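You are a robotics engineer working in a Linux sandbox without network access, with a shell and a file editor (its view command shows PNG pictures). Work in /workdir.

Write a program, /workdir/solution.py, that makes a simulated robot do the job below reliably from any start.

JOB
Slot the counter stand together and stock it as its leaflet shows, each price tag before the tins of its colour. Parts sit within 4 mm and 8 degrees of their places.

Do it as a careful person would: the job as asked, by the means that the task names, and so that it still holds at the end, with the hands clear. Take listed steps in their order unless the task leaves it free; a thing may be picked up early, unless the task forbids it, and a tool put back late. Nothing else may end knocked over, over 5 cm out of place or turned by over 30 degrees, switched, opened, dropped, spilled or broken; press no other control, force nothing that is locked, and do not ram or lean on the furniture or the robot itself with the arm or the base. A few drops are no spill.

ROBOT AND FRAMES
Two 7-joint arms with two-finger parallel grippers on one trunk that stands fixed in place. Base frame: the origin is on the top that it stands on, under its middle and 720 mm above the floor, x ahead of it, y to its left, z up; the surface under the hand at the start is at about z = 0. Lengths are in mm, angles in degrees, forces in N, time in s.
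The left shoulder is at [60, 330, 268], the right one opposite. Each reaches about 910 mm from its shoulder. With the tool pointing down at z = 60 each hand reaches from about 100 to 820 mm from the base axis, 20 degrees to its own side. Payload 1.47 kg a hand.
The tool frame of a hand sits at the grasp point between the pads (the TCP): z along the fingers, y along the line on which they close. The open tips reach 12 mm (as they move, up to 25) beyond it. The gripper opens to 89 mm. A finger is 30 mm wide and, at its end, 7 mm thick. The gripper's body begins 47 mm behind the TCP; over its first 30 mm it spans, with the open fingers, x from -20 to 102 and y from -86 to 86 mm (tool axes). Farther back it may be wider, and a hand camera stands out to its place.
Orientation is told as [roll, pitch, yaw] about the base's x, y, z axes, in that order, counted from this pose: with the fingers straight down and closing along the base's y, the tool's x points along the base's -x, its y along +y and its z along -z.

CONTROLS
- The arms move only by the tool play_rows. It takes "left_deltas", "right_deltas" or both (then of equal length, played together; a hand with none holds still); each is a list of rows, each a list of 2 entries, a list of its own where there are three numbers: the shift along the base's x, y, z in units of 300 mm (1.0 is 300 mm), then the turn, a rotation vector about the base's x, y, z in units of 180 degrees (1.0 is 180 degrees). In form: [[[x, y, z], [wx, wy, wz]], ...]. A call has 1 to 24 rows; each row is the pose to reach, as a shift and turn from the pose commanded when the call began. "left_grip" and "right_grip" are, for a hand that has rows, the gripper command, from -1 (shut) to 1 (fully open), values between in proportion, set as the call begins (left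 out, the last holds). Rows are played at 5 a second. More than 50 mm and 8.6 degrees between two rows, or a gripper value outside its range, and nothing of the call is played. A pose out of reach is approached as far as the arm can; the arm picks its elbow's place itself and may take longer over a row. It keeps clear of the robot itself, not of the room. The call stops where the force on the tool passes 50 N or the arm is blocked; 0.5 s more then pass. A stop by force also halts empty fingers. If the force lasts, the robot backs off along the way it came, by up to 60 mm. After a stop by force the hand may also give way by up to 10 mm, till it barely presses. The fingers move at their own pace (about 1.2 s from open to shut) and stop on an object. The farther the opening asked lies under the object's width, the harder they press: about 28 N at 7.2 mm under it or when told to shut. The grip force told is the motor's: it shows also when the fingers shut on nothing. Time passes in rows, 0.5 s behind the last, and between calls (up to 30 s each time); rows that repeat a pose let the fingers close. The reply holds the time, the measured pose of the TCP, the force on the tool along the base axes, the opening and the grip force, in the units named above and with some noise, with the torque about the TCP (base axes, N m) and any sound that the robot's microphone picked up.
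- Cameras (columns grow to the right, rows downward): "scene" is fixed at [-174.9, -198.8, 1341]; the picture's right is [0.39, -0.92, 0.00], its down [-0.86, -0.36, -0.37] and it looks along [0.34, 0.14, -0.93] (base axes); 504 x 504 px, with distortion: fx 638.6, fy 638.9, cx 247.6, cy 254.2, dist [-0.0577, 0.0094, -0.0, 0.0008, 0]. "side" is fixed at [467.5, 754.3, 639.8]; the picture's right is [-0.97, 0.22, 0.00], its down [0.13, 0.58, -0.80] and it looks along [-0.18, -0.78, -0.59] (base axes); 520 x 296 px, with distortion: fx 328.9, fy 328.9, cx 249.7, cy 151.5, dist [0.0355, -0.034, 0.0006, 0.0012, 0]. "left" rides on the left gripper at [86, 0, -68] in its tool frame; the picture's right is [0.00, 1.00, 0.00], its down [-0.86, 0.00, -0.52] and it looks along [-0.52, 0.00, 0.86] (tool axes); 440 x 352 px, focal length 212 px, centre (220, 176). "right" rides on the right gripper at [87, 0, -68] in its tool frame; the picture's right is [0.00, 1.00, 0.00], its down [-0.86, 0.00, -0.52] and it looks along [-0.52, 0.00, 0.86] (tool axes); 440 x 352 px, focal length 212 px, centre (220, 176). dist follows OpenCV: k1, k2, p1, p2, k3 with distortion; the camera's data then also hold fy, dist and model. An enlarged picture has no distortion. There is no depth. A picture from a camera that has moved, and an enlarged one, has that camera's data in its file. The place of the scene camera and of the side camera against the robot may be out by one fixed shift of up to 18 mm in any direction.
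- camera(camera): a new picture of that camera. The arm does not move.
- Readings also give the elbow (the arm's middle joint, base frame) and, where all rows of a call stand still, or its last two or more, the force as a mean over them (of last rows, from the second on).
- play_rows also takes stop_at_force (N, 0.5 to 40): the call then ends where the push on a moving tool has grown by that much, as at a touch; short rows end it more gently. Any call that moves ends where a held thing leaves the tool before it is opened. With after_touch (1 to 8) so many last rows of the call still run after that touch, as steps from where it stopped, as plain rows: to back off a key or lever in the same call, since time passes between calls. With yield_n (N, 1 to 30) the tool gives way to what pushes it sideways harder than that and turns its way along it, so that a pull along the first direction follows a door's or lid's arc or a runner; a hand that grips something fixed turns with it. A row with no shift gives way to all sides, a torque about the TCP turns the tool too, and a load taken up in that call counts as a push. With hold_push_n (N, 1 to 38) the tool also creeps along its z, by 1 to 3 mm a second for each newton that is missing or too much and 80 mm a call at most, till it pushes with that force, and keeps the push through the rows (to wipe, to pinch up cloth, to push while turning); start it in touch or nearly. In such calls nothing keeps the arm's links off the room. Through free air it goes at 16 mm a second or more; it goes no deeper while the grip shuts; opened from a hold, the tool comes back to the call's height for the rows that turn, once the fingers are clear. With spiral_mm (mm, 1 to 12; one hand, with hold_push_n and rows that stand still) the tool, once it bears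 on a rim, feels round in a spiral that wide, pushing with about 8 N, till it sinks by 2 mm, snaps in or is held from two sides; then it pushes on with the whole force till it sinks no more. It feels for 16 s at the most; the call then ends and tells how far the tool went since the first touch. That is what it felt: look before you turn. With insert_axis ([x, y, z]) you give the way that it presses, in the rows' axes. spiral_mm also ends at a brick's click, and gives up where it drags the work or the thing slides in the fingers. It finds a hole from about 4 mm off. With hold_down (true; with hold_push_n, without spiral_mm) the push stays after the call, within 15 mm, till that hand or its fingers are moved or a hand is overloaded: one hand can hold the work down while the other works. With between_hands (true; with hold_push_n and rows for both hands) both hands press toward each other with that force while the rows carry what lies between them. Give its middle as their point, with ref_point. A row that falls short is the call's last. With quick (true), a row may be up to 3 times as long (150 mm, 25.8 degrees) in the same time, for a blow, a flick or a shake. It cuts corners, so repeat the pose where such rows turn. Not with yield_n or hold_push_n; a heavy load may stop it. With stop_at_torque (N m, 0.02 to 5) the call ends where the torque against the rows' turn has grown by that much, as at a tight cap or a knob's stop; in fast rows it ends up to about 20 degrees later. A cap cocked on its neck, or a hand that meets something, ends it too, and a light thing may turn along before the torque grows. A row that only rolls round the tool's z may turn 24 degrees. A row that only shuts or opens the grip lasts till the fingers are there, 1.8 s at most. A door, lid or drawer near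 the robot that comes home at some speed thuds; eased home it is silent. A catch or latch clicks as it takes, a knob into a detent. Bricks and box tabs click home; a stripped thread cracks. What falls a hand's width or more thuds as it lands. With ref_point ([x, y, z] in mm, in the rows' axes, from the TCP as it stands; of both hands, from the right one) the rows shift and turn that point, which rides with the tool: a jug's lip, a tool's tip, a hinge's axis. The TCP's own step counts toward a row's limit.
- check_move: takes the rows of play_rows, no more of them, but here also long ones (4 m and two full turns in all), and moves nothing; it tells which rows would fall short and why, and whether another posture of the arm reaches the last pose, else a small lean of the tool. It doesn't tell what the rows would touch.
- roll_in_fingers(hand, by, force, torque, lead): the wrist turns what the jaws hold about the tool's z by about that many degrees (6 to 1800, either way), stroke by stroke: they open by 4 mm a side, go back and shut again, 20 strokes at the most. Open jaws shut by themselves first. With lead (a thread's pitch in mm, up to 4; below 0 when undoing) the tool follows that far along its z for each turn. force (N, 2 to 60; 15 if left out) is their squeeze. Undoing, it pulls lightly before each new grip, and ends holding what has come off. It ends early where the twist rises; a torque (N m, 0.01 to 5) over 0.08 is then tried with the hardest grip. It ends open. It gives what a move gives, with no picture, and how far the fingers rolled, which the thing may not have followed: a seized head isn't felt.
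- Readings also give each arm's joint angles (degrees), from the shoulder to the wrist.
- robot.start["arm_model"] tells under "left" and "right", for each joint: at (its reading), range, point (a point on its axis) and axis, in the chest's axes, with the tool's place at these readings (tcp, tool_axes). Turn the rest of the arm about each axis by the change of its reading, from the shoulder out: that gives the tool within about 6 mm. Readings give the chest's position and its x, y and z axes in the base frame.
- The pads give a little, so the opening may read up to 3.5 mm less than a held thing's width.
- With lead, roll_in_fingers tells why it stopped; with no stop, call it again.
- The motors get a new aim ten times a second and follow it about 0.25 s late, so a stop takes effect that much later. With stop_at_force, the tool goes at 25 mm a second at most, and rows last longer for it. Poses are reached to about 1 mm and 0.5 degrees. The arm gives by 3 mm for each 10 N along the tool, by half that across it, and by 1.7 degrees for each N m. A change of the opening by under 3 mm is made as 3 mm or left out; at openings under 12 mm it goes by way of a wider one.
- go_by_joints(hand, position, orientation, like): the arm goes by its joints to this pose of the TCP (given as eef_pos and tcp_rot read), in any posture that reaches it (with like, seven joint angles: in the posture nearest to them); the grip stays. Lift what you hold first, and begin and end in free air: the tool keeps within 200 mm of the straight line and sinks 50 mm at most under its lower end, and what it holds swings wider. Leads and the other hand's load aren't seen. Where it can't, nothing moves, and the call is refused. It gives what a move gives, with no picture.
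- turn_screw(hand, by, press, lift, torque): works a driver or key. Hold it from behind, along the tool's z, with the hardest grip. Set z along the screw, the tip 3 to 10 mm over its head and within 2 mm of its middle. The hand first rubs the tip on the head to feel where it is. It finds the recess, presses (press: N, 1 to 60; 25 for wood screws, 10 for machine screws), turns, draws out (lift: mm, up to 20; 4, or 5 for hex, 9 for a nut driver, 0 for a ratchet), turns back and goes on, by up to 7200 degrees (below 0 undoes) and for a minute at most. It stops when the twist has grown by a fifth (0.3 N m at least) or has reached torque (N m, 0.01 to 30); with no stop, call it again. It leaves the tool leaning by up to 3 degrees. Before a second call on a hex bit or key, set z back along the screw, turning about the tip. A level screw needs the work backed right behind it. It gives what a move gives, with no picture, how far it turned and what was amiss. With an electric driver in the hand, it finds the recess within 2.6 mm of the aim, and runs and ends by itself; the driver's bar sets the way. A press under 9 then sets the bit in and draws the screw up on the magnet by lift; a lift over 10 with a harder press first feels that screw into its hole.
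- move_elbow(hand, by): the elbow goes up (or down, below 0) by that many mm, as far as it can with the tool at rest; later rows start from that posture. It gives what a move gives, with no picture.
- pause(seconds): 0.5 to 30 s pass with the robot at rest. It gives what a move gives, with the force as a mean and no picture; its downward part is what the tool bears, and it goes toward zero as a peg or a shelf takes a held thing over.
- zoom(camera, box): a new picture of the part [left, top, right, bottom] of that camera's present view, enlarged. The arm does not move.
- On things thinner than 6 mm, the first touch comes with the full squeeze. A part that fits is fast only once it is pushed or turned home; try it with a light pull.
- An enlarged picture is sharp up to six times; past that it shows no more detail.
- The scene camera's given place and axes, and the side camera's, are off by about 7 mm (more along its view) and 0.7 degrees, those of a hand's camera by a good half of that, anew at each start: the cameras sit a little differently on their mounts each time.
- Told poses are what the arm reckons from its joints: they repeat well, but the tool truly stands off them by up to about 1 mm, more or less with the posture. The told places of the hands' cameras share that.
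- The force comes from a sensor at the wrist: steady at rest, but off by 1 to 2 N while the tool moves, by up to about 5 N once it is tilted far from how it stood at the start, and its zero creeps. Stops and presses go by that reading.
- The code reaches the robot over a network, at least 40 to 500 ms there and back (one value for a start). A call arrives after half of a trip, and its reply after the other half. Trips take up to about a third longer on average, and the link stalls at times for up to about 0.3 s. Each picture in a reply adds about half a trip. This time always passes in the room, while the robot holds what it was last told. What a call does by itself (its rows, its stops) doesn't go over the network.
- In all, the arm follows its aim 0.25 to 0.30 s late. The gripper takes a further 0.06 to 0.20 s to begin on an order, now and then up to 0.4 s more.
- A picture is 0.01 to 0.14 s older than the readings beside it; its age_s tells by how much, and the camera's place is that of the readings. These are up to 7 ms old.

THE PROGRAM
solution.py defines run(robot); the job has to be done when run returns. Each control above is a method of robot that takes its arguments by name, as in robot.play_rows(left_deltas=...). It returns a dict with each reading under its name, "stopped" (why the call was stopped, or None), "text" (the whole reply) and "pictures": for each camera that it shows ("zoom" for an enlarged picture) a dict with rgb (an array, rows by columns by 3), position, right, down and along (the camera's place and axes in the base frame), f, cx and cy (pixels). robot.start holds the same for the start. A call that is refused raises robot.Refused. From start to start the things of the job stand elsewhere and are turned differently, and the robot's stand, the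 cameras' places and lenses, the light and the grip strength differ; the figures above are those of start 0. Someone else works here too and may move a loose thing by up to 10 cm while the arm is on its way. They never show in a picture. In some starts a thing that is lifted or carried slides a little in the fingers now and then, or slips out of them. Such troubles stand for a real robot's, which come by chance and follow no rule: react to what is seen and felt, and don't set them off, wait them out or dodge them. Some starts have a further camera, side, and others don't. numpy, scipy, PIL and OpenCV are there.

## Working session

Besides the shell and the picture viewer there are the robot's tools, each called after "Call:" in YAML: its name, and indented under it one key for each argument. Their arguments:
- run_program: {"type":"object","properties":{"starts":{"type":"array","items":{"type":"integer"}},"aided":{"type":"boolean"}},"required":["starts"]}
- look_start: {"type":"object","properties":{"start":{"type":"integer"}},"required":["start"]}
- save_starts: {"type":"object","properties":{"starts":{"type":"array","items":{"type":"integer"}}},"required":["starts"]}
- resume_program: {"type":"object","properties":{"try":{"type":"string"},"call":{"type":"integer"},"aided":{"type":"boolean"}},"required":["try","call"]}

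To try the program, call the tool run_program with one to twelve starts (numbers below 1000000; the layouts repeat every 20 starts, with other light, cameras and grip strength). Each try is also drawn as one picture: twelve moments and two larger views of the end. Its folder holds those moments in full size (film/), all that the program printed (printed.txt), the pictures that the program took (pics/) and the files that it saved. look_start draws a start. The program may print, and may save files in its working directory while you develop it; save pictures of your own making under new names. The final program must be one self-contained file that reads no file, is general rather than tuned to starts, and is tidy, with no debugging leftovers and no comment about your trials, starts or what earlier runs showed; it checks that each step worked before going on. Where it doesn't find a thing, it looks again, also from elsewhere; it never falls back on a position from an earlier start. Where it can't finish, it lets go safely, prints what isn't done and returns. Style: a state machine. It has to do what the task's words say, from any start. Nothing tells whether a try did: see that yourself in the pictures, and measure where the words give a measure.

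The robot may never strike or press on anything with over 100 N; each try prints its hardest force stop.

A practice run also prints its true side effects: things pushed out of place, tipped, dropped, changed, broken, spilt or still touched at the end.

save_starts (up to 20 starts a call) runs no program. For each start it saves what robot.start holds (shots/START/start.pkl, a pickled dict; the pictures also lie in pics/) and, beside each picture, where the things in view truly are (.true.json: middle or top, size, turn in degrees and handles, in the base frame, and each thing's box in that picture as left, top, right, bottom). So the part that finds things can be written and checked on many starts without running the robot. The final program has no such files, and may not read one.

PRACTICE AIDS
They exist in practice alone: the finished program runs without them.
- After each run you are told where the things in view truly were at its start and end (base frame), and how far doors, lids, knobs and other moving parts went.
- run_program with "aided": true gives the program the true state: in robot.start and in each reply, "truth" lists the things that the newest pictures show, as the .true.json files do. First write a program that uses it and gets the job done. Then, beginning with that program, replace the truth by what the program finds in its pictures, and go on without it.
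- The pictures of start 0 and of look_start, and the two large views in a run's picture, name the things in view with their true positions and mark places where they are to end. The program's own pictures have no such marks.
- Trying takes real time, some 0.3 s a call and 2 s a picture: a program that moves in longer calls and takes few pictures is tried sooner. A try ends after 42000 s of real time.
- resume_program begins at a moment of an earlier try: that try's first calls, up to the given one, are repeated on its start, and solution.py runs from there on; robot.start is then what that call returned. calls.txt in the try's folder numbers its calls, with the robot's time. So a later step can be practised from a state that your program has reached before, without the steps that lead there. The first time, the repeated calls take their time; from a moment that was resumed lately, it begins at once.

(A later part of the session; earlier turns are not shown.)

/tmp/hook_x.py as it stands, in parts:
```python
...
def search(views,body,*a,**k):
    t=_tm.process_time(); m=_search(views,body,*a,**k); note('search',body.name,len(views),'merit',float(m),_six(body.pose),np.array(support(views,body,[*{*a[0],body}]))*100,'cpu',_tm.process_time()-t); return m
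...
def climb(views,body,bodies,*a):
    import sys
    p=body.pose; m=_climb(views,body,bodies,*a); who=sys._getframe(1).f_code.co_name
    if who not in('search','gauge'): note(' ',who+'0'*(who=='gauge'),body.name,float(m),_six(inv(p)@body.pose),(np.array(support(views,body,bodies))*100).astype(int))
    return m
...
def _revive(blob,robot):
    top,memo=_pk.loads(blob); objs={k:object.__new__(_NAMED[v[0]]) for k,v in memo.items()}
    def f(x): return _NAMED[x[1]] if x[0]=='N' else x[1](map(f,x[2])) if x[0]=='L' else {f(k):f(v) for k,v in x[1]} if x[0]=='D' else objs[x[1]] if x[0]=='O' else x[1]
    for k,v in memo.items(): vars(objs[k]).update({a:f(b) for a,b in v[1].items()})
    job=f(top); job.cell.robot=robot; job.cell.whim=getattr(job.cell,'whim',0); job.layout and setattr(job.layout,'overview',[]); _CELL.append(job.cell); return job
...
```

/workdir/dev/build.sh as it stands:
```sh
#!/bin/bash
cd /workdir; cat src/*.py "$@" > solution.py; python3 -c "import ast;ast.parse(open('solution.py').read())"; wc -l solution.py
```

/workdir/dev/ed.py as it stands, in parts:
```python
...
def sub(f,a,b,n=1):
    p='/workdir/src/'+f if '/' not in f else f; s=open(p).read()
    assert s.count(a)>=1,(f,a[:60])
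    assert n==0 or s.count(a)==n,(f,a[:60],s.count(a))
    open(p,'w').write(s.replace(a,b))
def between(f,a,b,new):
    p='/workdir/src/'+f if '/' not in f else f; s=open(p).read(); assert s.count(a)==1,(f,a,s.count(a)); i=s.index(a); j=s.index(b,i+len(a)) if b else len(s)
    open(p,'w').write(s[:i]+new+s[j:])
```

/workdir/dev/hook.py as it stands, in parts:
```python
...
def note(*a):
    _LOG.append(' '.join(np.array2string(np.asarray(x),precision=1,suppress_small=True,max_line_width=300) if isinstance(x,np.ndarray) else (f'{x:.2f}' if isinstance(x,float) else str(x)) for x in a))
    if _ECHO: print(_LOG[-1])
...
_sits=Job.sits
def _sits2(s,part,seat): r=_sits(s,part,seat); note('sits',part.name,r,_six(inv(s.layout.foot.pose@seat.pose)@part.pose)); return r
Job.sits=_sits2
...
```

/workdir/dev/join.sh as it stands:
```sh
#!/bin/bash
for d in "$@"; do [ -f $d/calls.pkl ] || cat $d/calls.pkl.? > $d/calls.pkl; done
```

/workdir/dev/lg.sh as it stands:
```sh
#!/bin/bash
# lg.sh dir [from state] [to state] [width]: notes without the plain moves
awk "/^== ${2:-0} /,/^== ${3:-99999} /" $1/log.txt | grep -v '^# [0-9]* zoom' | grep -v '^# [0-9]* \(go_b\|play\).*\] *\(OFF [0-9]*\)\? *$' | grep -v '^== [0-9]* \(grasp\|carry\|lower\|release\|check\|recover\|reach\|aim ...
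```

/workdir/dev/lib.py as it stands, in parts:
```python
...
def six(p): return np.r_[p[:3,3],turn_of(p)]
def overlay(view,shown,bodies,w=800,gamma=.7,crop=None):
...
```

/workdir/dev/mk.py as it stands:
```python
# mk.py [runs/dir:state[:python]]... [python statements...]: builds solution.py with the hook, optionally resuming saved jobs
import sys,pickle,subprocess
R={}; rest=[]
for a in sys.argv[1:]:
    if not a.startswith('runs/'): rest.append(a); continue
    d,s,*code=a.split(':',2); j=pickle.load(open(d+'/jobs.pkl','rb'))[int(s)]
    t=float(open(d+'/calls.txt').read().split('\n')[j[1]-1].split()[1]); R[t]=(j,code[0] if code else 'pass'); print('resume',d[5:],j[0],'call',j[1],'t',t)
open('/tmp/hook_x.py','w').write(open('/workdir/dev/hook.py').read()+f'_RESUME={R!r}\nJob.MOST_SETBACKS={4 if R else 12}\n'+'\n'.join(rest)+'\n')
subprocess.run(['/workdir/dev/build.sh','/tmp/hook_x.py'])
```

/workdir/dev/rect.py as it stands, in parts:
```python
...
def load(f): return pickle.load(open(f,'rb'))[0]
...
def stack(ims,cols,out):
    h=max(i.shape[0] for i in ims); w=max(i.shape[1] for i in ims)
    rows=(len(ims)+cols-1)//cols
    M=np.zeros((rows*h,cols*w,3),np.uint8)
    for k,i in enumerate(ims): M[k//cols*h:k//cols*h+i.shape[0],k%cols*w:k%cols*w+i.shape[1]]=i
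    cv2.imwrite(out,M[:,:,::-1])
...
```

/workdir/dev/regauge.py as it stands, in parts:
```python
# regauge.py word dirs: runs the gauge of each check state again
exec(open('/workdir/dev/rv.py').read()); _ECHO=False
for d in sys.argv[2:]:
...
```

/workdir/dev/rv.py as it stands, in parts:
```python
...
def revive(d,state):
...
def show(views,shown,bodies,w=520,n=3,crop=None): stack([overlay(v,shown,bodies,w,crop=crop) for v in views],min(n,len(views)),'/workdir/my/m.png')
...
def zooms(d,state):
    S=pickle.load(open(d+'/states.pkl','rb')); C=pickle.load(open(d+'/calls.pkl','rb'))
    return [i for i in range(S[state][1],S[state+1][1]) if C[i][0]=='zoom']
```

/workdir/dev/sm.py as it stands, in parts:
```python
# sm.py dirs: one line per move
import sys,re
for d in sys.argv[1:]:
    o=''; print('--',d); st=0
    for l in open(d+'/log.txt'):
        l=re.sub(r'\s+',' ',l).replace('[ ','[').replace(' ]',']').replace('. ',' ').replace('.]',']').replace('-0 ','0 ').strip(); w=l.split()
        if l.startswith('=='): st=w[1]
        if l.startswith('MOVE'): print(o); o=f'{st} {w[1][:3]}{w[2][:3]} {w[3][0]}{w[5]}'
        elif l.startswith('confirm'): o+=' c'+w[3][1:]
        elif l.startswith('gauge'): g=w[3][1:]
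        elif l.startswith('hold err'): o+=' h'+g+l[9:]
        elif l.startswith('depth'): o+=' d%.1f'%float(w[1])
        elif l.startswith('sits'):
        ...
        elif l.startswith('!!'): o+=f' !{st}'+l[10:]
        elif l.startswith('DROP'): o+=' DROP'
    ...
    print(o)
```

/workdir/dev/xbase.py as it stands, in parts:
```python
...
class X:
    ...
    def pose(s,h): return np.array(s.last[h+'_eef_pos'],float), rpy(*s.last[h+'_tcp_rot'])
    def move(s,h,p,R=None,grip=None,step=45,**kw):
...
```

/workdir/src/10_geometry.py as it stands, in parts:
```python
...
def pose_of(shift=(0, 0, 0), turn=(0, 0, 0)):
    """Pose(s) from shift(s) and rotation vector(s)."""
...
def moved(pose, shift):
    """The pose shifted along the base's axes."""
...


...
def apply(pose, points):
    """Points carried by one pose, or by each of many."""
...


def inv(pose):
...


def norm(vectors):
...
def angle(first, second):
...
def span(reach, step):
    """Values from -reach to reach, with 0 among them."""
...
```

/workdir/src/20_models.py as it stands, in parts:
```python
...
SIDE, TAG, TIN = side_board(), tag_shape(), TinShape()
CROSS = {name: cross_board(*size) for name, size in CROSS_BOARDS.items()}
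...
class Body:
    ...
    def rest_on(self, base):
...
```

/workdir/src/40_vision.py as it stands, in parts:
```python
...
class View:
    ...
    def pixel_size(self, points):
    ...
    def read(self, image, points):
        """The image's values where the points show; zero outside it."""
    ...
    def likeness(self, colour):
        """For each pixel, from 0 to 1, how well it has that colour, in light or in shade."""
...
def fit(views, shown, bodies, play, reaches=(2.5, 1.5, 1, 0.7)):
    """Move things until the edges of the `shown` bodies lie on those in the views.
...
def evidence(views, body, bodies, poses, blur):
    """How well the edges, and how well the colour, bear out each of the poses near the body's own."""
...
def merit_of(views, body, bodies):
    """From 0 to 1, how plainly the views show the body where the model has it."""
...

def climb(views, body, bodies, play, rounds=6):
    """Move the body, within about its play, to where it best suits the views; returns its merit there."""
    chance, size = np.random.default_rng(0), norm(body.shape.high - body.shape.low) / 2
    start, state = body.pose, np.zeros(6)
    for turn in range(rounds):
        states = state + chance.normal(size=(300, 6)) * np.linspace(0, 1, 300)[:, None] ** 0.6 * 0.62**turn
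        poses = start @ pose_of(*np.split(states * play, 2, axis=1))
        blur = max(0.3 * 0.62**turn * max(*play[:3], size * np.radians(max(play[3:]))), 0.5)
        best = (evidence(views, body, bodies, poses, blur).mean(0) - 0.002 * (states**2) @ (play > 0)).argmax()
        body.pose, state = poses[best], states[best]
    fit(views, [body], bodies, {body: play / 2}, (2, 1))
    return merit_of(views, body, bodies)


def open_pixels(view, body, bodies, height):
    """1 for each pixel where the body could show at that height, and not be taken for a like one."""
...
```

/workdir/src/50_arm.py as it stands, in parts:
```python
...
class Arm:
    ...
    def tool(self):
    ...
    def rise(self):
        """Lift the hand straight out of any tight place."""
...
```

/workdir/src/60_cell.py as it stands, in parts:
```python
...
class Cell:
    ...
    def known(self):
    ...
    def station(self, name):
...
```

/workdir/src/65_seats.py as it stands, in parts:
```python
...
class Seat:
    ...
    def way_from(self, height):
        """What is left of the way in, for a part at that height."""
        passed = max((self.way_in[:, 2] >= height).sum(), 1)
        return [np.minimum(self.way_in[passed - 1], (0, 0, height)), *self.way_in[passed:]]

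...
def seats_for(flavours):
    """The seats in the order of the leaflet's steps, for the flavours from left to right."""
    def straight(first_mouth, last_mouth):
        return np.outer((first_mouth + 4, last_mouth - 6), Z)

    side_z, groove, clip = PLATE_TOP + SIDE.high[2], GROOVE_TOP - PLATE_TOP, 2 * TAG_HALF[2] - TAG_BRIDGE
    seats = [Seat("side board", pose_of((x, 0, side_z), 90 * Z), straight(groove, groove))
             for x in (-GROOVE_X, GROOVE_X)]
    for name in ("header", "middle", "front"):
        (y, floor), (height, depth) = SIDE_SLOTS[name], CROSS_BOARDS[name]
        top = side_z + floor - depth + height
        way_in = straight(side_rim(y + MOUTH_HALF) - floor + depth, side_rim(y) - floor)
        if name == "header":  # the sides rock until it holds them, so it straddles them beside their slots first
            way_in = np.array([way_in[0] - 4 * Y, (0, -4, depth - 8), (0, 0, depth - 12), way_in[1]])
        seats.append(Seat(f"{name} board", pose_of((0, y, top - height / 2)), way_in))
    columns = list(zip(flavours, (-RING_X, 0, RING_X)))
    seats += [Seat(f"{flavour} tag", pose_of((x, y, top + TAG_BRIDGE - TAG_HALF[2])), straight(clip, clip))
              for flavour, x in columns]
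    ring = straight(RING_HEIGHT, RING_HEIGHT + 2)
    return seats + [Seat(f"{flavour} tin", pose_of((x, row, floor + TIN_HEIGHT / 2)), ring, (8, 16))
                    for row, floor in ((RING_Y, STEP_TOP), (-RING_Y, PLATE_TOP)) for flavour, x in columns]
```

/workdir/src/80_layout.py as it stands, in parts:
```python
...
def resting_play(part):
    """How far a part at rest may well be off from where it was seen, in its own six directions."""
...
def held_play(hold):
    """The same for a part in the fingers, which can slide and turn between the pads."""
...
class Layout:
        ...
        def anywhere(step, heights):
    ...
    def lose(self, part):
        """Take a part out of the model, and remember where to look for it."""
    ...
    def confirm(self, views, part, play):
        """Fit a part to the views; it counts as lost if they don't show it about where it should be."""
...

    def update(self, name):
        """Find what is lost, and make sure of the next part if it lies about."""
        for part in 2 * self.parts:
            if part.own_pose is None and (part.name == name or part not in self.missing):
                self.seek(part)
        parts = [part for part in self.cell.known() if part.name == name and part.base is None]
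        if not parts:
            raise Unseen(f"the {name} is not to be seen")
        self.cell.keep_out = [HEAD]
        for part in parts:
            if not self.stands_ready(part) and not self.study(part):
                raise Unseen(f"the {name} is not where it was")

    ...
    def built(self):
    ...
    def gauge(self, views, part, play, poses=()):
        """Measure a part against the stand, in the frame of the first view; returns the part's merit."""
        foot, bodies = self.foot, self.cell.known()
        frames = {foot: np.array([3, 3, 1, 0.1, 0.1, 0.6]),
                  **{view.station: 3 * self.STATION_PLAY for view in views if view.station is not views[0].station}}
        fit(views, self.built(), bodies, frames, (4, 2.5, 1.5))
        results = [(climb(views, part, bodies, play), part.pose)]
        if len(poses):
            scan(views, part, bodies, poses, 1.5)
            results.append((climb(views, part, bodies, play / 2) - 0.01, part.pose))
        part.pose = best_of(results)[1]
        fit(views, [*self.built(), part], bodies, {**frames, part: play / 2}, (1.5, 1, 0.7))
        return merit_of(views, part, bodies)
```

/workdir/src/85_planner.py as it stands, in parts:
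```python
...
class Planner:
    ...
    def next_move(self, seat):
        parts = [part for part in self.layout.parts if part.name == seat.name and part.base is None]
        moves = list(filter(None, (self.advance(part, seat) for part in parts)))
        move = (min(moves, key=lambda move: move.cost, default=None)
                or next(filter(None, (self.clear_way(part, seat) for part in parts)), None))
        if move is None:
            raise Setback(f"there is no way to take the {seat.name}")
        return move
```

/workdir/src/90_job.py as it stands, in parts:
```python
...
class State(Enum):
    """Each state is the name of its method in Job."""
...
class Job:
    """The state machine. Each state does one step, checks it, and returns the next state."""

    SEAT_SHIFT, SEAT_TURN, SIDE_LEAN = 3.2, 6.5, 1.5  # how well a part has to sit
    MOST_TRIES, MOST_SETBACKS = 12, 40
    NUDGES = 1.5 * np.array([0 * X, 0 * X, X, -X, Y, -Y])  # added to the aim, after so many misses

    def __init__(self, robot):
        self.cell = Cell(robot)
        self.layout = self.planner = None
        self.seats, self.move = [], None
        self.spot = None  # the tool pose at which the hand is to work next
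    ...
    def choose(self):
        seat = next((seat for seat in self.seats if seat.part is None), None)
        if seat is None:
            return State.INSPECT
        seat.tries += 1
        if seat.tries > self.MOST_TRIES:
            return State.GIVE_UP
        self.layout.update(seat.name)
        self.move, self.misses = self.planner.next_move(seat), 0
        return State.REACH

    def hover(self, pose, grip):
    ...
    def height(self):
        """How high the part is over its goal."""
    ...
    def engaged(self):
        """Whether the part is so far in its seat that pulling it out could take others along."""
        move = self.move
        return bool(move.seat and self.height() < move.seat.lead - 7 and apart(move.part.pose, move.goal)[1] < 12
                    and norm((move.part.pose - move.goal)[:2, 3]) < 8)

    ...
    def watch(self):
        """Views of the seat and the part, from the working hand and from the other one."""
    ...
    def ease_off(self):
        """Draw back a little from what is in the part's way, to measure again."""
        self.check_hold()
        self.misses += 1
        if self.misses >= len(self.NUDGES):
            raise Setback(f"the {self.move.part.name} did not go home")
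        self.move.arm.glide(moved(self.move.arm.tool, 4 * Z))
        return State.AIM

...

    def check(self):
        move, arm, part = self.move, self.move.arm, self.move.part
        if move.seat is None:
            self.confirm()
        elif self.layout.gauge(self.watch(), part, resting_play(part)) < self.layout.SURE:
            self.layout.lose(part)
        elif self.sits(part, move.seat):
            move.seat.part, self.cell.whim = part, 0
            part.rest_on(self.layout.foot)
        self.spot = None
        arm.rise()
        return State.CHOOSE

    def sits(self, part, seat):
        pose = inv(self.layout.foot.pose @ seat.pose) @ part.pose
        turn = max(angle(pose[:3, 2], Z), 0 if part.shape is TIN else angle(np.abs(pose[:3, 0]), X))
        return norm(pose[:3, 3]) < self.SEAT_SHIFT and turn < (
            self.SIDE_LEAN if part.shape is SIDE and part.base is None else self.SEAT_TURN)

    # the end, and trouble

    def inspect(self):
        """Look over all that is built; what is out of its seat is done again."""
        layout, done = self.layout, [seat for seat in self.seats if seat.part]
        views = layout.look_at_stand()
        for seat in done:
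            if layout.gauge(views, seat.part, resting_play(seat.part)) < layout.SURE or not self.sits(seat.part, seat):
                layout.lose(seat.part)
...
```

```bash
cd /workdir && cat dev/regauge.py; cat > /tmp/t1.py <<'E'
exec(open('/workdir/dev/rv.py').read()); _ECHO=False
d='runs/036_start41'
S=pickle.load(open(d+'/states.pkl','rb'))
print([(i,s[0]) for i,s in enumerate(S) if 114<i<124])
for st in (116,119,122):
    job,cell,lay,V=revive(d,st+1); views=[V[i] for i in zooms(d,st)][(1 if st<122 else 0):]
    part=job.move.part; B=cell.known()
    xs=span(36,1); ev=evidence(views,part,B,part.pose@pose_of(np.outer(xs,X)),0.7)
    print(st,len(views),[ (v.camera.name,round(float(v.pixel_size(part.place)),2)) for v in views]); print(' e',(ev[0]*100).round().astype(int)); print(' c',(ev[1][::4]*100).round().astype(int))
job,cell,lay,V=revive(d,27); views=[V[i] for i in zooms(d,27)]; part=job.move.part; p=part.pose; B=cell.known()
print(lay.gauge(views,part,resting_play(part)),six(inv(lay.foot.pose@job.move.seat.pose)@part.pose))
for play in ([3,3,3,2,2,1],[4,4,4,3,3,2],[6,6,6,3,3,3]):
    part.pose=p; print(play,climb(views,part,B,np.array(play,float)),six(inv(lay.foot.pose@job.move.seat.pose)@part.pose))
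E
python3 /tmp/t1.py
```

```text
# regauge.py word dirs: runs the gauge of each check state again
exec(open('/workdir/dev/rv.py').read()); _ECHO=False
for d in sys.argv[2:]:
    J=pickle.load(open(d+'/jobs.pkl','rb')); log=open(d+'/log.txt').read()
    for s,j in enumerate(J):
        if j[0]!='check' or not re.search(f'== {s} check.*'+sys.argv[1],log): continue
        job,cell,lay,V=revive(d,s); m=job.move
        if not m.seat: continue
        r=lay.gauge([V[k] for k in zooms(d,s)],m.part,resting_play(m.part)); t=log[log.index(f'== {s} check'):]
        print(s,m.part.name[:3],'%.2f'%r,six(inv(lay.foot.pose@m.seat.pose)@m.part.pose)[:5].round(1),'was',re.search(r'gauge \D*(\S+)',t)[1],re.sub(' +',' ',re.search(r'sits.*(\[.*\])',t)[1]))
[(115, 'choose'), (116, 'reach'), (117, 'grasp'), (118, 'carry'), (119, 'aim'), (120, 'lower'), (121, 'ease_off'), (122, 'aim'), (123, 'lower')]
116 1 [('right', 0.69)]
 e [52 52 52 52 53 53 53 54 54 54 55 54 54 55 54 54 55 54 53 54 52 51 52 51 50 51 50 49 50 49 48 49 49 49 50 49 49 49 48 48 48 47 47 46 46 45 45 45 44 44 43 43 43 43 43 43
 42 42 42 42 42 42 42 42 42 42 42 41 41 41 40 40 40]
 c [60 61 61 62 63 64 64 64 63 64 62 61 59 58 56 55 54 53 50]
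119 2 [('right', 0.61), ('left', 0.79)]
 e [23 23 24 24 25 25 25 26 27 27 27 28 30 34 33 30 29 29 28 29 29 29 29 30 30 31 32 32 33 34 34 36 35 34 35 36 37 37 36 37 36 35 35 35 34 34 34 33 33 33 32 32 31 31 31 31
 30 30 30 30 29 30 29 29 29 29 28 29 28 28 28 28 27]
 c [50 52 53 56 57 56 57 58 58 59 58 58 57 56 55 54 54 53 51]
122 2 [('right', 0.6), ('left', 0.82)]
 e [27 27 28 28 29 29 29 30 31 31 32 32 33 34 35 36 35 35 34 34 35 34 35 35 35 35 36 36 36 36 36 37 38 37 36 36 36 37 37 36 37 37 36 36 37 37 37 38 37 37 38 37 37 37 36 36
 36 35 36 36 34 35 36 34 35 35 34 34 34 33 33 34 32]
 c [51 54 55 58 60 61 61 62 61 61 62 60 59 58 57 58 56 56 53]
0.48313481432022043 [ 2.67  0.8   0.53 -0.35 -0.51 -0.27]
[3, 3, 3, 2, 2, 1] 0.6817731367478089 [ 2.61  1.37  4.63 -1.62  3.29 -0.11]
[4, 4, 4, 3, 3, 2] 0.6383098413726465 [ 2.72  1.82  4.62 -0.26  3.26  0.42]
[6, 6, 6, 3, 3, 3] 0.6817736285521837 [ 2.6   1.36  4.62 -1.61  3.3  -0.11]
```

```bash
cd /workdir && cat > /tmp/t2.py <<'E'
exec(open('/workdir/dev/rv.py').read()); _ECHO=False
d='runs/036_start41'
ims=[]
for st in (116,119):
    job,cell,lay,V=revive(d,st+1); views=[V[i] for i in zooms(d,st)][1:]
    part=job.move.part; B=cell.known(); part.pose=part.pose@pose_of(-23*X)
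    ims+=[overlay(v,[part],B,700,crop=apply(part.pose,part.shape.corners*[1.2,1,1.6])) for v in views]
stack(ims,1,'/workdir/my/m.png')
E
python3 /tmp/t2.py
```

```text
(no output)
```

View /workdir/my/m.png

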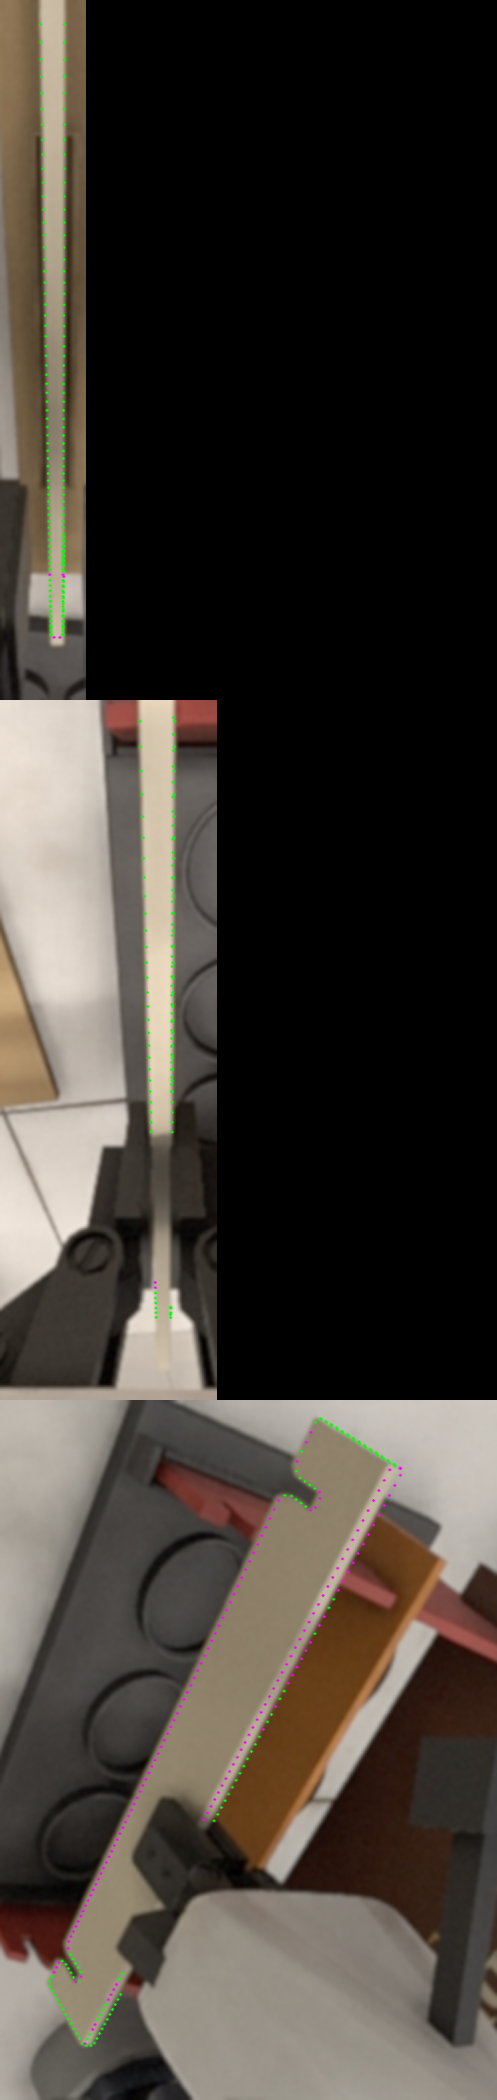

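```bash
cd /workdir && cat dev/chart.py | head -30; cat > /tmp/t2.py <<'E'
exec(open('/workdir/dev/rv.py').read()); _ECHO=False
d='runs/036_start41'
job,cell,lay,V=revive(d,120); views=[V[i] for i in zooms(d,119)][1:]
part=job.move.part; B=cell.known(); arm=job.move.arm; p0=arm.tool@inv(job.move.grip)
frames = {lay.foot: np.array([3, 3, 1, 0.1, 0.1, 0.6]), views[1].station: 3*lay.STATION_PLAY}
s0=views[1].station.pose; fit(views, lay.built(), B, frames, (4, 2.5, 1.5)); print(six(inv(s0)@views[1].station.pose))
for x in (0,-12,-18,-23,-30):
    part.pose=p0@pose_of(x*X); m=climb(views,part,B,held_play(arm.hold)); print(x,m,six(inv(p0)@part.pose),evidence(views,part,B,part.pose[None],.6).T,evidence(views[1:],part,B,part.pose[None],.6).T)
part.pose=p0;xs=span(36,2)
for blur in (.7,1.5):
  ev=evidence(views,part,B,part.pose@pose_of(np.outer(xs,X)),blur);print(' e',(ev[0]*100).round().astype(int))
print(' c',(ev[1]*100).round().astype(int))
stack([np.uint8(255*np.dstack([v.likeness('cream')]*3))[::2,::2] for v in views],2,'my/m.png')
E
python3 /tmp/t2.py
```

```text
# chart.py dirs: runs the charting again on the recorded views, and compares with the truth
exec(open('/workdir/dev/replay.py').read()); search=_search
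for d in sys.argv[1:]:
    S=pickle.load(open(d+'/states.pkl','rb')); names=[s[0] for s in S]; c=names.index('choose'); cell,lay,V=restore(d,c); t0=time.process_time()
    lay.overview=overview({k:v for k,v in V.items() if k<S[c-1][1]}); ks=[k for k in V if S[c-1][1]<=k<S[c][1]]
    G=[[V[k] for k in g] for _,g in itertools.groupby(ks,lambda k:id(V[k].station))]; pairs=iter([G[-4]+G[-3],G[-2]+G[-1]])
    lay.from_two_sides=lambda *a,**k:next(pairs); lay.wider_looks=lambda:[lay.overview]
    for b in [lay.rack,lay.tray,*lay.parts]: b.pose=None
    lay.find_anywhere(lay.rack,np.arange(-180,0,7.5)); lay.find_boards(); lay.find_goods(); T=truth(int(d.split('start')[1])); o=[]
    for b in lay.parts:
        w=b.name.split(); ts=[t for t in T if w[0] in t['name'] and t['name'].endswith(w[1])]
        o.append('NONE' if b.pose is None else '%.0f'%min([norm(tpose(t,np.mean(t['foot_top_z']))[:3,3]-b.place) for t in ts],default=-1))
    print(d,*o,'cpu %d'%(time.process_time()-t0),'rss',__import__('resource').getrusage(0).ru_maxrss//1000,flush=True)
[ 1.05  1.23 -1.99  0.    0.01 -0.15]
0 0.5441140117739435 [ 1.42  0.27  2.17  0.09 -0.21 -0.12] [[0.51 0.59]] [[0.38 0.76]]
-12 0.5826634238151358 [-20.9    0.25   2.14  -0.18  -0.21  -0.08] [[0.54 0.63]] [[0.48 0.83]]
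-18 0.6229621357580488 [-22.07   0.11   2.3   -0.17  -0.44  -0.28] [[0.58 0.66]] [[0.55 0.81]]
-23 0.5986962972307465 [-22.06   0.18   2.25  -0.03  -0.42  -0.26] [[0.58 0.62]] [[0.54 0.81]]
-30 0.5622200891647672 [-25.43   0.35   2.03   0.11  -0.19  -0.09] [[0.52 0.61]] [[0.42 0.8 ]]
 e [17 17 18 18 20 20 20 26 22 20 20 20 21 22 23 24 26 26 27 27 26 26 25 25 24 24 23 23 23 23 23 23 22 22 22 22 22]
 e [34 35 36 38 40 42 44 49 45 43 43 43 43 44 45 47 49 49 50 49 48 47 46 45 44 44 43 42 41 41 41 40 39 39 39 38 38]
 c [52 51 54 54 55 56 57 58 60 59 59 59 60 59 58 59 59 59 59 60 60 59 59 58 57 57 57 56 56 55 55 54 53 53 52 52 50]
```

```bash
cd /workdir && cat > /tmp/t3.py <<'E'
exec(open('/workdir/dev/rv.py').read()); _ECHO=False
for d in sys.argv[1:]:
    J=pickle.load(open(d+'/jobs.pkl','rb')); log=open(d+'/log.txt').read(); out=[];n={}
    for s,j in enumerate(J[:-1]):
        m=re.search(f'== {s} (aim|check|reach) t \\S+ (header|middle|front)',log)
        if not m: continue
        n[m[1],m[2]]=n.get((m[1],m[2]),0)+1
        if n[m[1],m[2]]>2: continue
        job,cell,lay,V=revive(d,s+1); part=job.move.part; ks=zooms(d,s)
        if part.own_pose is None or not ks: continue
        if m[1]!='check' and J[s-1][0] in('carry','choose'): ks=ks[1:]
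        views=[V[k] for k in ks]; xs=span(48,1)
        e=evidence(views,part,cell.known(),part.pose@pose_of(np.outer(xs,X)),.7)[0]; pk=e[4:-4]-np.maximum(e[:-8],e[8:]); xs=xs[4:-4]; far=np.abs(xs)>3
        out.append(f"{m[1][0]}{m[2][0]} {100*pk[~far].max():.0f}/{100*pk[far].max():.0f}@{xs[far][pk[far].argmax()]:.0f}")
    print(d[5:],' | '.join(out),flush=True)
E
python3 /tmp/t3.py runs/036_start41 runs/036_start45 runs/036_start51 runs/033_start54 runs/021_start23
```

```text
036_start41 rh 1/-0@-27 | ch 1/1@5 | rh 1/-0@9 | ah 10/2@-22 | ah 11/2@18 | ch 6/2@25 | rm 1/0@4 | am 7/2@16 | cm 5/1@28 | rf 1/1@-23 | af 2/5@-23 | af 1/2@-21 | cf 0/4@-24 | rf 0/1@-8 | cf 3/4@4
036_start45 rh 2/0@42 | ch 2/1@-13 | rh 0/1@24 | ah 12/2@18 | ch 7/2@26 | rm 1/1@-10 | am 10/0@-24 | am 8/0@39 | cm 4/0@-29 | rf 0/0@4 | af 4/0@-21 | cf 2/0@23
036_start51 rh 2/1@44 | ch 1/1@-15 | rh 1/0@-42 | ah 21/2@-17 | ch 10/2@25 | rm 1/-1@-25 | am 5/-0@15 | am 5/-1@-19 | cm 4/0@25 | rf 1/0@-20 | af 9/2@24 | cf 4/0@39
033_start54 rh 1/0@36 | ch 1/0@5 | rh 1/0@-43 | ah 13/2@16 | ch 12/1@-26 | rm 2/1@-19 | am 4/1@-24 | cm 3/1@-25 | rf 1/0@-5 | af 5/0@-33 | cf 3/1@25
021_start23 rh 2/1@-36 | ch 1/-0@5 | rh 1/1@-9 | ah 14/2@-18 | ch 12/2@31 | rm 1/1@-24 | am 7/-0@7 | cm 4/1@33 | rf 0/0@-44 | af 8/1@-23 | cf 4/1@-43
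```

```bash
cd /workdir && cat > /tmp/t4.py <<'E'
exec(open('/workdir/dev/rv.py').read()); _ECHO=False
d='runs/036_start41'; J=pickle.load(open(d+'/jobs.pkl','rb'))
for s in (33,48,57,58,60,61,62,63,64,65,66,68,69,72,76,86,90,94,98,102):
    job=_revive(J[s][2],None); f=job.layout.foot.pose; m=job.move
    print(s,J[s][0],'foot',six(f)[[0,1,2,5]].round(1),'part',six(inv(f)@m.part.pose).round(1),'goal',six(inv(f)@m.goal)[:3].round(1))
job,cell,lay,V=revive(d,64); views=[V[k] for k in zooms(d,63)]
for seat in job.seats[:2]:
    print(climb(views,seat.part,cell.known(),np.array([6,3,6,3,3,1.])),six(inv(lay.foot.pose@seat.pose)@seat.part.pose))
show(views,[*lay.built(),job.move.part],cell.known(),600)
E
python3 /tmp/t4.py
```

```text
33 lower foot [251.1  29.1  -1.3 172.2] part [  0.8  65.6 211.2  -0.1  -0.3   0. ] goal [  0.   66.  137.5]
48 lower foot [250.8  28.8  -0.8 172.1] part [  0.5  63.3 194.2  -0.2  -3.    0. ] goal [ -0.   66.  137.5]
57 lower foot [252.3  28.1  -1.  172. ] part [  0.5  61.8 177.8   0.4   0.1  -2.1] goal [  0.   66.  137.5]
58 ease_off foot [252.3  28.1  -1.  172. ] part [ -0.4  60.8 176.4  -0.    0.1   0.1] goal [  0.   66.  137.5]
60 lower foot [253.1  28.   -0.4 172. ] part [ -0.5  60.4 158.6  -0.7   0.5  -0.5] goal [  0.   66.  137.5]
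61 press foot [253.1  28.   -0.4 172. ] part [ -0.4  65.5 155.9  -0.3   0.1  -0. ] goal [  0.   66.  137.5]
62 ease_off foot [253.1  28.   -0.4 172. ] part [ -0.9  57.6 153.9  -1.7   0.2   0.4] goal [  0.   66.  137.5]
63 aim foot [253.1  28.   -0.4 172. ] part [ -0.9  56.9 159.1  -1.9   0.3   0.2] goal [  0.   66.  137.5]
64 lower foot [253.3  27.8  -0.4 172. ] part [ -0.4  58.  159.6  -1.4   0.5   0.2] goal [  0.   66.  137.5]
65 press foot [253.3  27.8  -0.4 172. ] part [  1.1  65.1 156.9  -0.3  -0.1  -0. ] goal [  0.   66.  137.5]
66 ease_off foot [253.3  27.8  -0.4 172. ] part [ -0.6  58.  153.9  -1.4   0.3   0.4] goal [  0.   66.  137.5]
68 lower foot [253.3  28.   -0.7 172. ] part [ -1.2  58.  160.   -1.5   0.4   0.4] goal [  0.   66.  137.5]
69 press foot [253.3  28.   -0.7 172. ] part [ -1.4  63.9 157.5  -0.4   0.1   0. ] goal [  0.   66.  137.5]
72 lower foot [252.3  27.8  -0.3 172. ] part [ -0.8  58.3 159.2  -1.6   0.   -0.3] goal [ -0.   66.  137.5]
76 lower foot [252.3  27.8  -1.3 172. ] part [ -1.4  62.3 157.6   0.   -1.2  -0.5] goal [ -0.   66.  137.5]
86 lower foot [251.9  27.8  -0.4 172.2] part [ -3.   62.9 153.    1.1  -2.3  -1.5] goal [  0.   66.  137.5]
90 lower foot [252.   28.3  -1.4 172.1] part [ -3.5  61.3 158.4  -0.5  -2.3  -0.8] goal [  0.   66.  137.5]
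94 lower foot [252.   28.3  -2.4 172. ] part [ -4.1  61.8 155.7  -0.7  -2.8  -1.1] goal [  0.   66.  137.5]
98 lower foot [251.9  28.5  -2.3 172. ] part [ -3.3  60.4 154.8  -0.8  -2.4  -1.7] goal [  0.   66.  137.5]
102 lower foot [251.1  28.5  -1.7 172. ] part [ -5.3  63.1 157.   -0.3  -3.4  -0.2] goal [  0.   66.  137.5]
0.6624742681240476 [ 3.77  2.18 -0.46  3.45 -4.7   1.14]
0.5504948333705804 [ 1.64 -1.68  3.21 -1.4   1.68  0.12]
```

View /workdir/my/m.png

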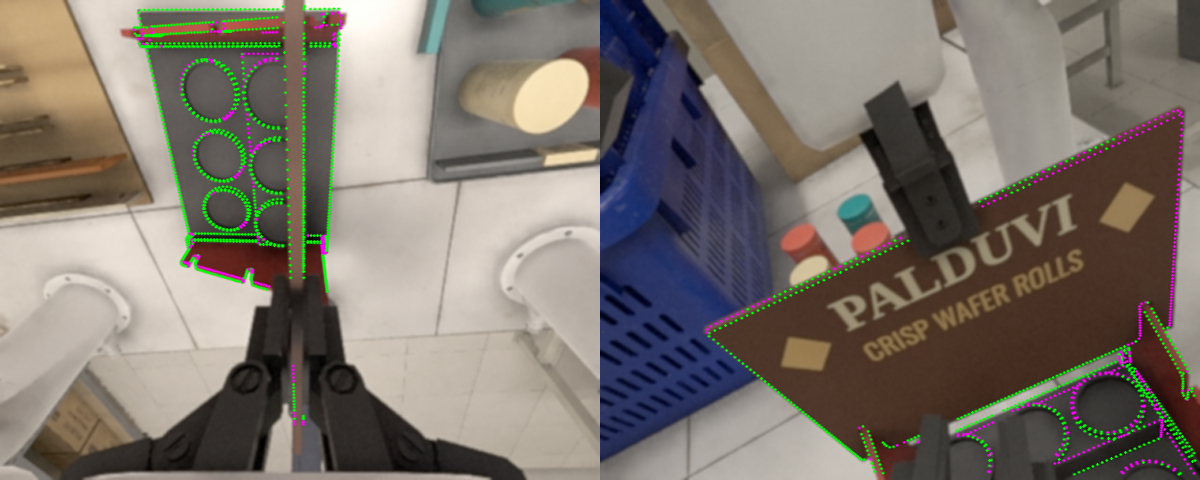

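```bash
cd /workdir && cat > /tmp/e.py <<'E'
exec(open('dev/ed.py').read())
sub('src/40_vision.py','''    fit(views, [body], bodies, {body: play / 2}, (2, 1))
    return merit_of(views, body, bodies)
''','''    fit(views, [body], bodies, {body: play / 2}, (2, 1))
    if body.shape in CROSS.values():
        shunt(views, body, bodies, play)
    return merit_of(views, body, bodies)
''')
sub('src/40_vision.py','''def climb(''','''def shunt(views, board, bodies, play):
    """Shift a board along its length if its ends and slots show there; its long edges fit anywhere."""
    start, shifts = board.pose, span(48, 1)
    edges = evidence(views, board, bodies, start @ pose_of(np.outer(shifts, X)), 0.7)[0]
    peaks = edges[4:-4] - np.maximum(edges[:-8], edges[8:])
    shift = shifts[4 + peaks.argmax()]
    if peaks.max() > 0.012 and abs(shift) > 1.5:
        before = merit_of(views, board, bodies)
        board.pose = start @ pose_of(shift * X)
        fit(views, [board], bodies, {board: play / 2}, (2, 1))
        if merit_of(views, board, bodies) < before + 0.01:
            board.pose = start


def climb(''')
sub('src/80_layout.py','''        results = [(climb(views, part, bodies, play), part.pose)]
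''','''        results = [(climb(views, part, bodies, play + more) - 0.01 * more, part.pose) for more in (0, 3)]
''')
sub('src/65_seats.py','(0, 0, height)), *self','(np.inf, np.inf, height)), *self')
sub('src/65_seats.py','''straddles them beside their slots first
            way_in = np.array([way_in[0] - 4 * Y, (0, -4, depth - 8), (0, 0, depth - 12), way_in[1]])''','''straddles them behind their slots first
            way_in = np.array([way_in[0] + 4 * Y, (0, 4, depth - 6), (0, 0.5, depth - 11), way_in[1]])''')
sub('src/90_job.py','arm.tool, 4 * Z))','arm.tool, 8 * Z))')
between('src/90_job.py','    def check(self):','    # the end, and trouble','''    def check(self):
        """See how the part has come to rest; where it did not go home, the stand may be to blame."""
        move, arm, part = self.move, self.move.arm, self.move.part
        dropped = moved(part.pose, np.outer(np.arange(0, self.height() - 2, 1.5), -Z))
        if move.seat is None:
            self.confirm()
        elif self.layout.gauge(self.watch(), part, resting_play(part), dropped) < self.layout.SURE:
            self.layout.lose(part)
        elif self.sits(part, move.seat):
            move.seat.part, self.cell.whim = part, 0
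            part.rest_on(self.layout.foot)
        self.spot = None
        arm.rise()
        return State.INSPECT if self.misses > 2 else State.CHOOSE

    def sits(self, part, seat):
        """Whether the part is in the seat; the sides have to stand true until the header is on."""
        pose = inv(self.layout.foot.pose @ seat.pose) @ part.pose
        turn = max(angle(pose[:3, 2], Z), 0 if part.shape is TIN else angle(np.abs(pose[:3, 0]), X))
        strict = part.shape is SIDE and len(self.layout.built()) <= 3
        return np.less((norm(pose[:3, 3]), turn), self.TRUE_FIT if strict else self.GOOD_FIT).all()

''')
sub('src/90_job.py','SEAT_SHIFT, SEAT_TURN, SIDE_LEAN = 3.2, 6.5, 1.5  # how well a part has to sit','GOOD_FIT, TRUE_FIT = (3.2, 6.5), (2.4, 1.5)  # by how far a part may be shifted and turned in its seat')
E
cat dev/ed.py; python3 /tmp/e.py; grep -n "the end, and trouble" src/90_job.py
sed -i 's/print(s,m.part.name\[:3\].*/n=six(inv(lay.foot.pose@m.seat.pose)@m.part.pose)[:5]; w=np.array(re.search(r"sits.*\\[(.*)\\]",t)[1].split(),float)[:5]; wm=re.search(r"gauge \\D*(\\S+)",t)[1]; print(*((d[5:],s,m.part.name,"%.2f"%r,n.round(1),"was",wm,w,"\\n") if np.abs(n-w).max()>0.7 else ".") ,end="",flush=True)/' dev/regauge.py; time python3 dev/regauge.py '' runs/036_start41 runs/036_start45 runs/036_start51 runs/033_start54
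```

```text
import sys
def sub(f,a,b,n=1):
    p='/workdir/src/'+f if '/' not in f else f; s=open(p).read()
    assert s.count(a)>=1,(f,a[:60])
    assert n==0 or s.count(a)==n,(f,a[:60],s.count(a))
    open(p,'w').write(s.replace(a,b))
def between(f,a,b,new):
    p='/workdir/src/'+f if '/' not in f else f; s=open(p).read(); assert s.count(a)==1,(f,a,s.count(a)); i=s.index(a); j=s.index(b,i+len(a)) if b else len(s)
    open(p,'w').write(s[:i]+new+s[j:])
303:    # the end, and trouble
.036_start41 27 side board 0.65 [ 1.9  0.7  3.7 -0.9  3.6] was 0.48 [ 2.7  0.8  0.5 -0.3 -0.5] 
.036_start41 81 header board 0.54 [-2.9 -5.8 16.6 -1.3 -2.2] was 0.48 [-5.5 -4.8 13.1 -0.5  0.1] 
..036_start41 142 front board 0.62 [-23.5  -0.5  19.3  -0.5  -0.4] was 0.56 [-0.3 -0.5 19.3 -0.6 -0.3] 
..................................036_start51 130 pandan tin 0.56 [-1.  -1.7 -0.3  0.6 -0.4] was 0.40 [ 0.2  1.8  5.1  0.6 -0.3] 
036_start51 137 pandan tin 0.58 [ 0.2  0.3 -1.8  1.3 -0.9] was 0.51 [ 0.5  2.4  1.   5.  -1.1] 
..................
real	1m31.349s
user	1m44.630s
sys	0m0.948s
```

```bash
cd /workdir && cat > /tmp/e.py <<'E'
exec(open('dev/ed.py').read())
sub('90_job.py','self.height() < move.seat.lead - 7','self.height() < 0.55 * move.seat.lead')
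sub('90_job.py','''        self.layout.update(seat.name)
''','''        self.layout.update(seat.name)
        if any(self.accept(part, seat) for part in self.layout.loose(seat.name)):
            return State.CHOOSE
''')
sub('90_job.py','''        elif self.sits(part, move.seat):
            move.seat.part, self.cell.whim = part, 0
            part.rest_on(self.layout.foot)
''','''        else:
            self.accept(part, move.seat)
''')
sub('90_job.py','''    # the end, and trouble''','''    def accept(self, part, seat):
        """Count the part as built in if it sits."""
        if self.sits(part, seat):
            seat.part, self.cell.whim = part, 0
            part.rest_on(self.layout.foot)
        return seat.part is part

    # the end, and trouble''')
sub('80_layout.py','''    def update(self, name):''','''    def loose(self, name):
        return [part for part in self.cell.known() if part.name == name and part.base is None]

    def update(self, name):''')
sub('80_layout.py','''        parts = [part for part in self.cell.known() if part.name == name and part.base is None]
        if not parts:
''','''        if not self.loose(name):
''')
sub('80_layout.py','''        for part in parts:
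            if not self.stands_ready''','''        for part in self.loose(name):
            if not self.stands_ready''')
sub('85_planner.py','parts = [part for part in self.layout.parts if part.name == seat.name and part.base is None]','parts = self.layout.loose(seat.name)')
sub('dev/hook.py',"def _sits2(s,part,seat): r=_sits(s,part,seat); note(","def _sits2(s,part,seat): r=_sits(s,part,seat); (r or __import__('sys')._getframe(2).f_code.co_name!='<genexpr>') and note(")
E
python3 /tmp/e.py; python3 dev/chart.py runs/036_start41 runs/036_start45 runs/036_start51 runs/033_start54 2>&1 | tail; python3 dev/mk.py runs/036_start41:27 '_MORE=2'
```

```text
runs/036_start41 1 1 1 1 1 1 1 1 2 1 1 2 1 1 cpu 149 rss 862
runs/036_start45 0 0 0 1 1 1 1 1 1 1 1 1 1 1 cpu 148 rss 932
runs/036_start51 1 1 1 1 1 1 1 1 1 2 1 1 1 1 cpu 150 rss 1000
runs/033_start54 1 1 1 1 1 2 1 1 1 1 1 1 1 1 cpu 169 rss 1091
2636 solution.py
resume 036_start41 check call 168 t 295.9
```

Call:
resume_program:
  try: "036_start41"
  call: 168

```text
start 41: the program ran to its end; ended at 381 s after 57 calls; force stops 0; side effects: none; picture: runs/037_start41/film.png
truly, at the start (base frame, mm): stand foot middle [252.0, 29.0, 27.0], turned 172.0 degrees; sloping side board middle [315.0, 290.0, 65.0], turned -90.0 degrees; sloping side board middle [359.0, 290.0, 65.0], turned -90.0 degrees; low front board middle [227.0, 290.0, 28.0], turned -90.0 degrees; middle board middle [271.0, 290.0, 32.0], turned -90.0 degrees; header board middle [403.0, 290.0, 86.0], turned -90.0 degrees; strawberry price tag middle [220.0, -356.0, 26.0], turned -90.0 degrees; strawberry wafer tin middle [287.0, -280.0, 52.0], turned -90.0 degrees; strawberry wafer tin middle [362.0, -356.0, 52.0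], turned -90.0 degrees; pandan price tag middle [344.0, -151.0, 14.0], turned -10.0 degrees; pandan wafer tin middle [287.0, -356.0, 52.0], turned -90.0 degrees; pandan wafer tin middle [362.0, -204.0, 52.0], turned -90.0 degrees; vanilla price tag middle [220.0, -280.0, 26.0], turned -90.0 degrees; vanilla wafer tin middle [287.0, -204.0, 52.0], turned -90.0 degrees; vanilla wafer tin middle [362.0, -280.0, 52.0], turned -90.0 degrees; strawberry wafer multipack middle [501.0, -406.0, 257.0], turned 87.0 degrees
truly, at the end (base frame, mm): stand foot middle [252.0, 29.0, 27.0], turned 172.0 degrees; sloping side board middle [356.0, 15.0, 69.0], turned -98.0 degrees; sloping side board middle [149.0, 43.0, 69.0], turned -98.0 degrees; low front board middle [227.0, 290.0, 28.0], turned -90.0 degrees; middle board middle [271.0, 290.0, 32.0], turned -90.0 degrees; header board middle [244.0, -37.0, 138.0], turned 172.0 degrees; strawberry price tag middle [220.0, -356.0, 26.0], turned -90.0 degrees; strawberry wafer tin middle [287.0, -280.0, 52.0], turned -90.0 degrees; strawberry wafer tin middle [362.0, -356.0, 52.0], turned -90.0 degrees; pandan price tag middle [344.0, -151.0, 14.0], turned -10.0 degrees; pandan wafer tin middle [287.0, -356.0, 52.0], turned -90.0 degrees; pandan wafer tin middle [362.0, -204.0, 52.0], turned -90.0 degrees; vanilla price tag middle [220.0, -280.0, 26.0], turned -90.0 degrees; vanilla wafer tin middle [287.0, -204.0, 52.0], turned -90.0 degrees; vanilla wafer tin middle [362.0, -280.0, 52.0], turned -90.0 degrees; strawberry wafer multipack middle [501.0, -406.0, 257.0], turned 87.0 degrees
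```

```bash
cd /workdir && dev/lg.sh runs/037_start41 0 99 110 | grep -v '^==' | paste -sd'|'; cat > dev/s3.sh <<'E'
#!/bin/bash
# s3.sh [n]: a short account of the last runs
cd /workdir; D=$(ls -d runs/*|tail -${1:-3}); dev/join.sh $D >/dev/null 2>&1
python3 dev/sm.py $D | sed 's/\[[^]]*\]//g' | cut -c1-220 | paste -sd'|' | sed 's/|--/\n--/g' | tr -s ' '
E
chmod +x dev/s3.sh; python3 dev/mk.py
```

```text
 gauge side 0.66 2|sits side False [1.9 0.7 3.7 -0.9 3.6 -0.4]|MOVE side left cost 36 [148.8 41.4 72.7 -1.1 3.5 -98.2] -> side grip [11 0 20.1 0 0 -180]| confirm side 0.74 [0.3 0.7 0.7 -0.9 -0.5 0.1] [96 91 52]| gauge side 0.72 2|hold err [-0.1 0.4 0.6 -0.5 3.2 0.1]|# 13 play l t 312.60 [147.1 33.2 89.1] [-0.3 3.2 82.3] F [-0.6 1.5 1.5] gap 4.80 [72 -19 2 163 3 33 -27] STOP|depth -0.20| gauge side 0.72 2|sits side True [0 0 -0.1 -0.3 0.1 -0.2]|MOVE header left cost 32 [402.6 397.2 85.3 -0.3 0 -90.1] -> header grip [0 0 64.6 0 0 -180]| confirm header 0.43 [2.8 0.5 0 0 0.1 0] [99 35 24]| gauge header 0.61 3|hold err [-3.1 0.3 1.2 -0.2 0.2 -0.2]|# 51 play l t 372.90 [240 -36.1 200.5] [0 0.1 -7.7] F [-1 -0.4 0.9] gap 4.80 [62 -10 2 132 0 58 -124] STOP|depth 0.74| gauge header 0.59 2|sits header True [-0.4 0.4 1 -0.2 0.1 0.1]|rss 227
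2636 solution.py
```

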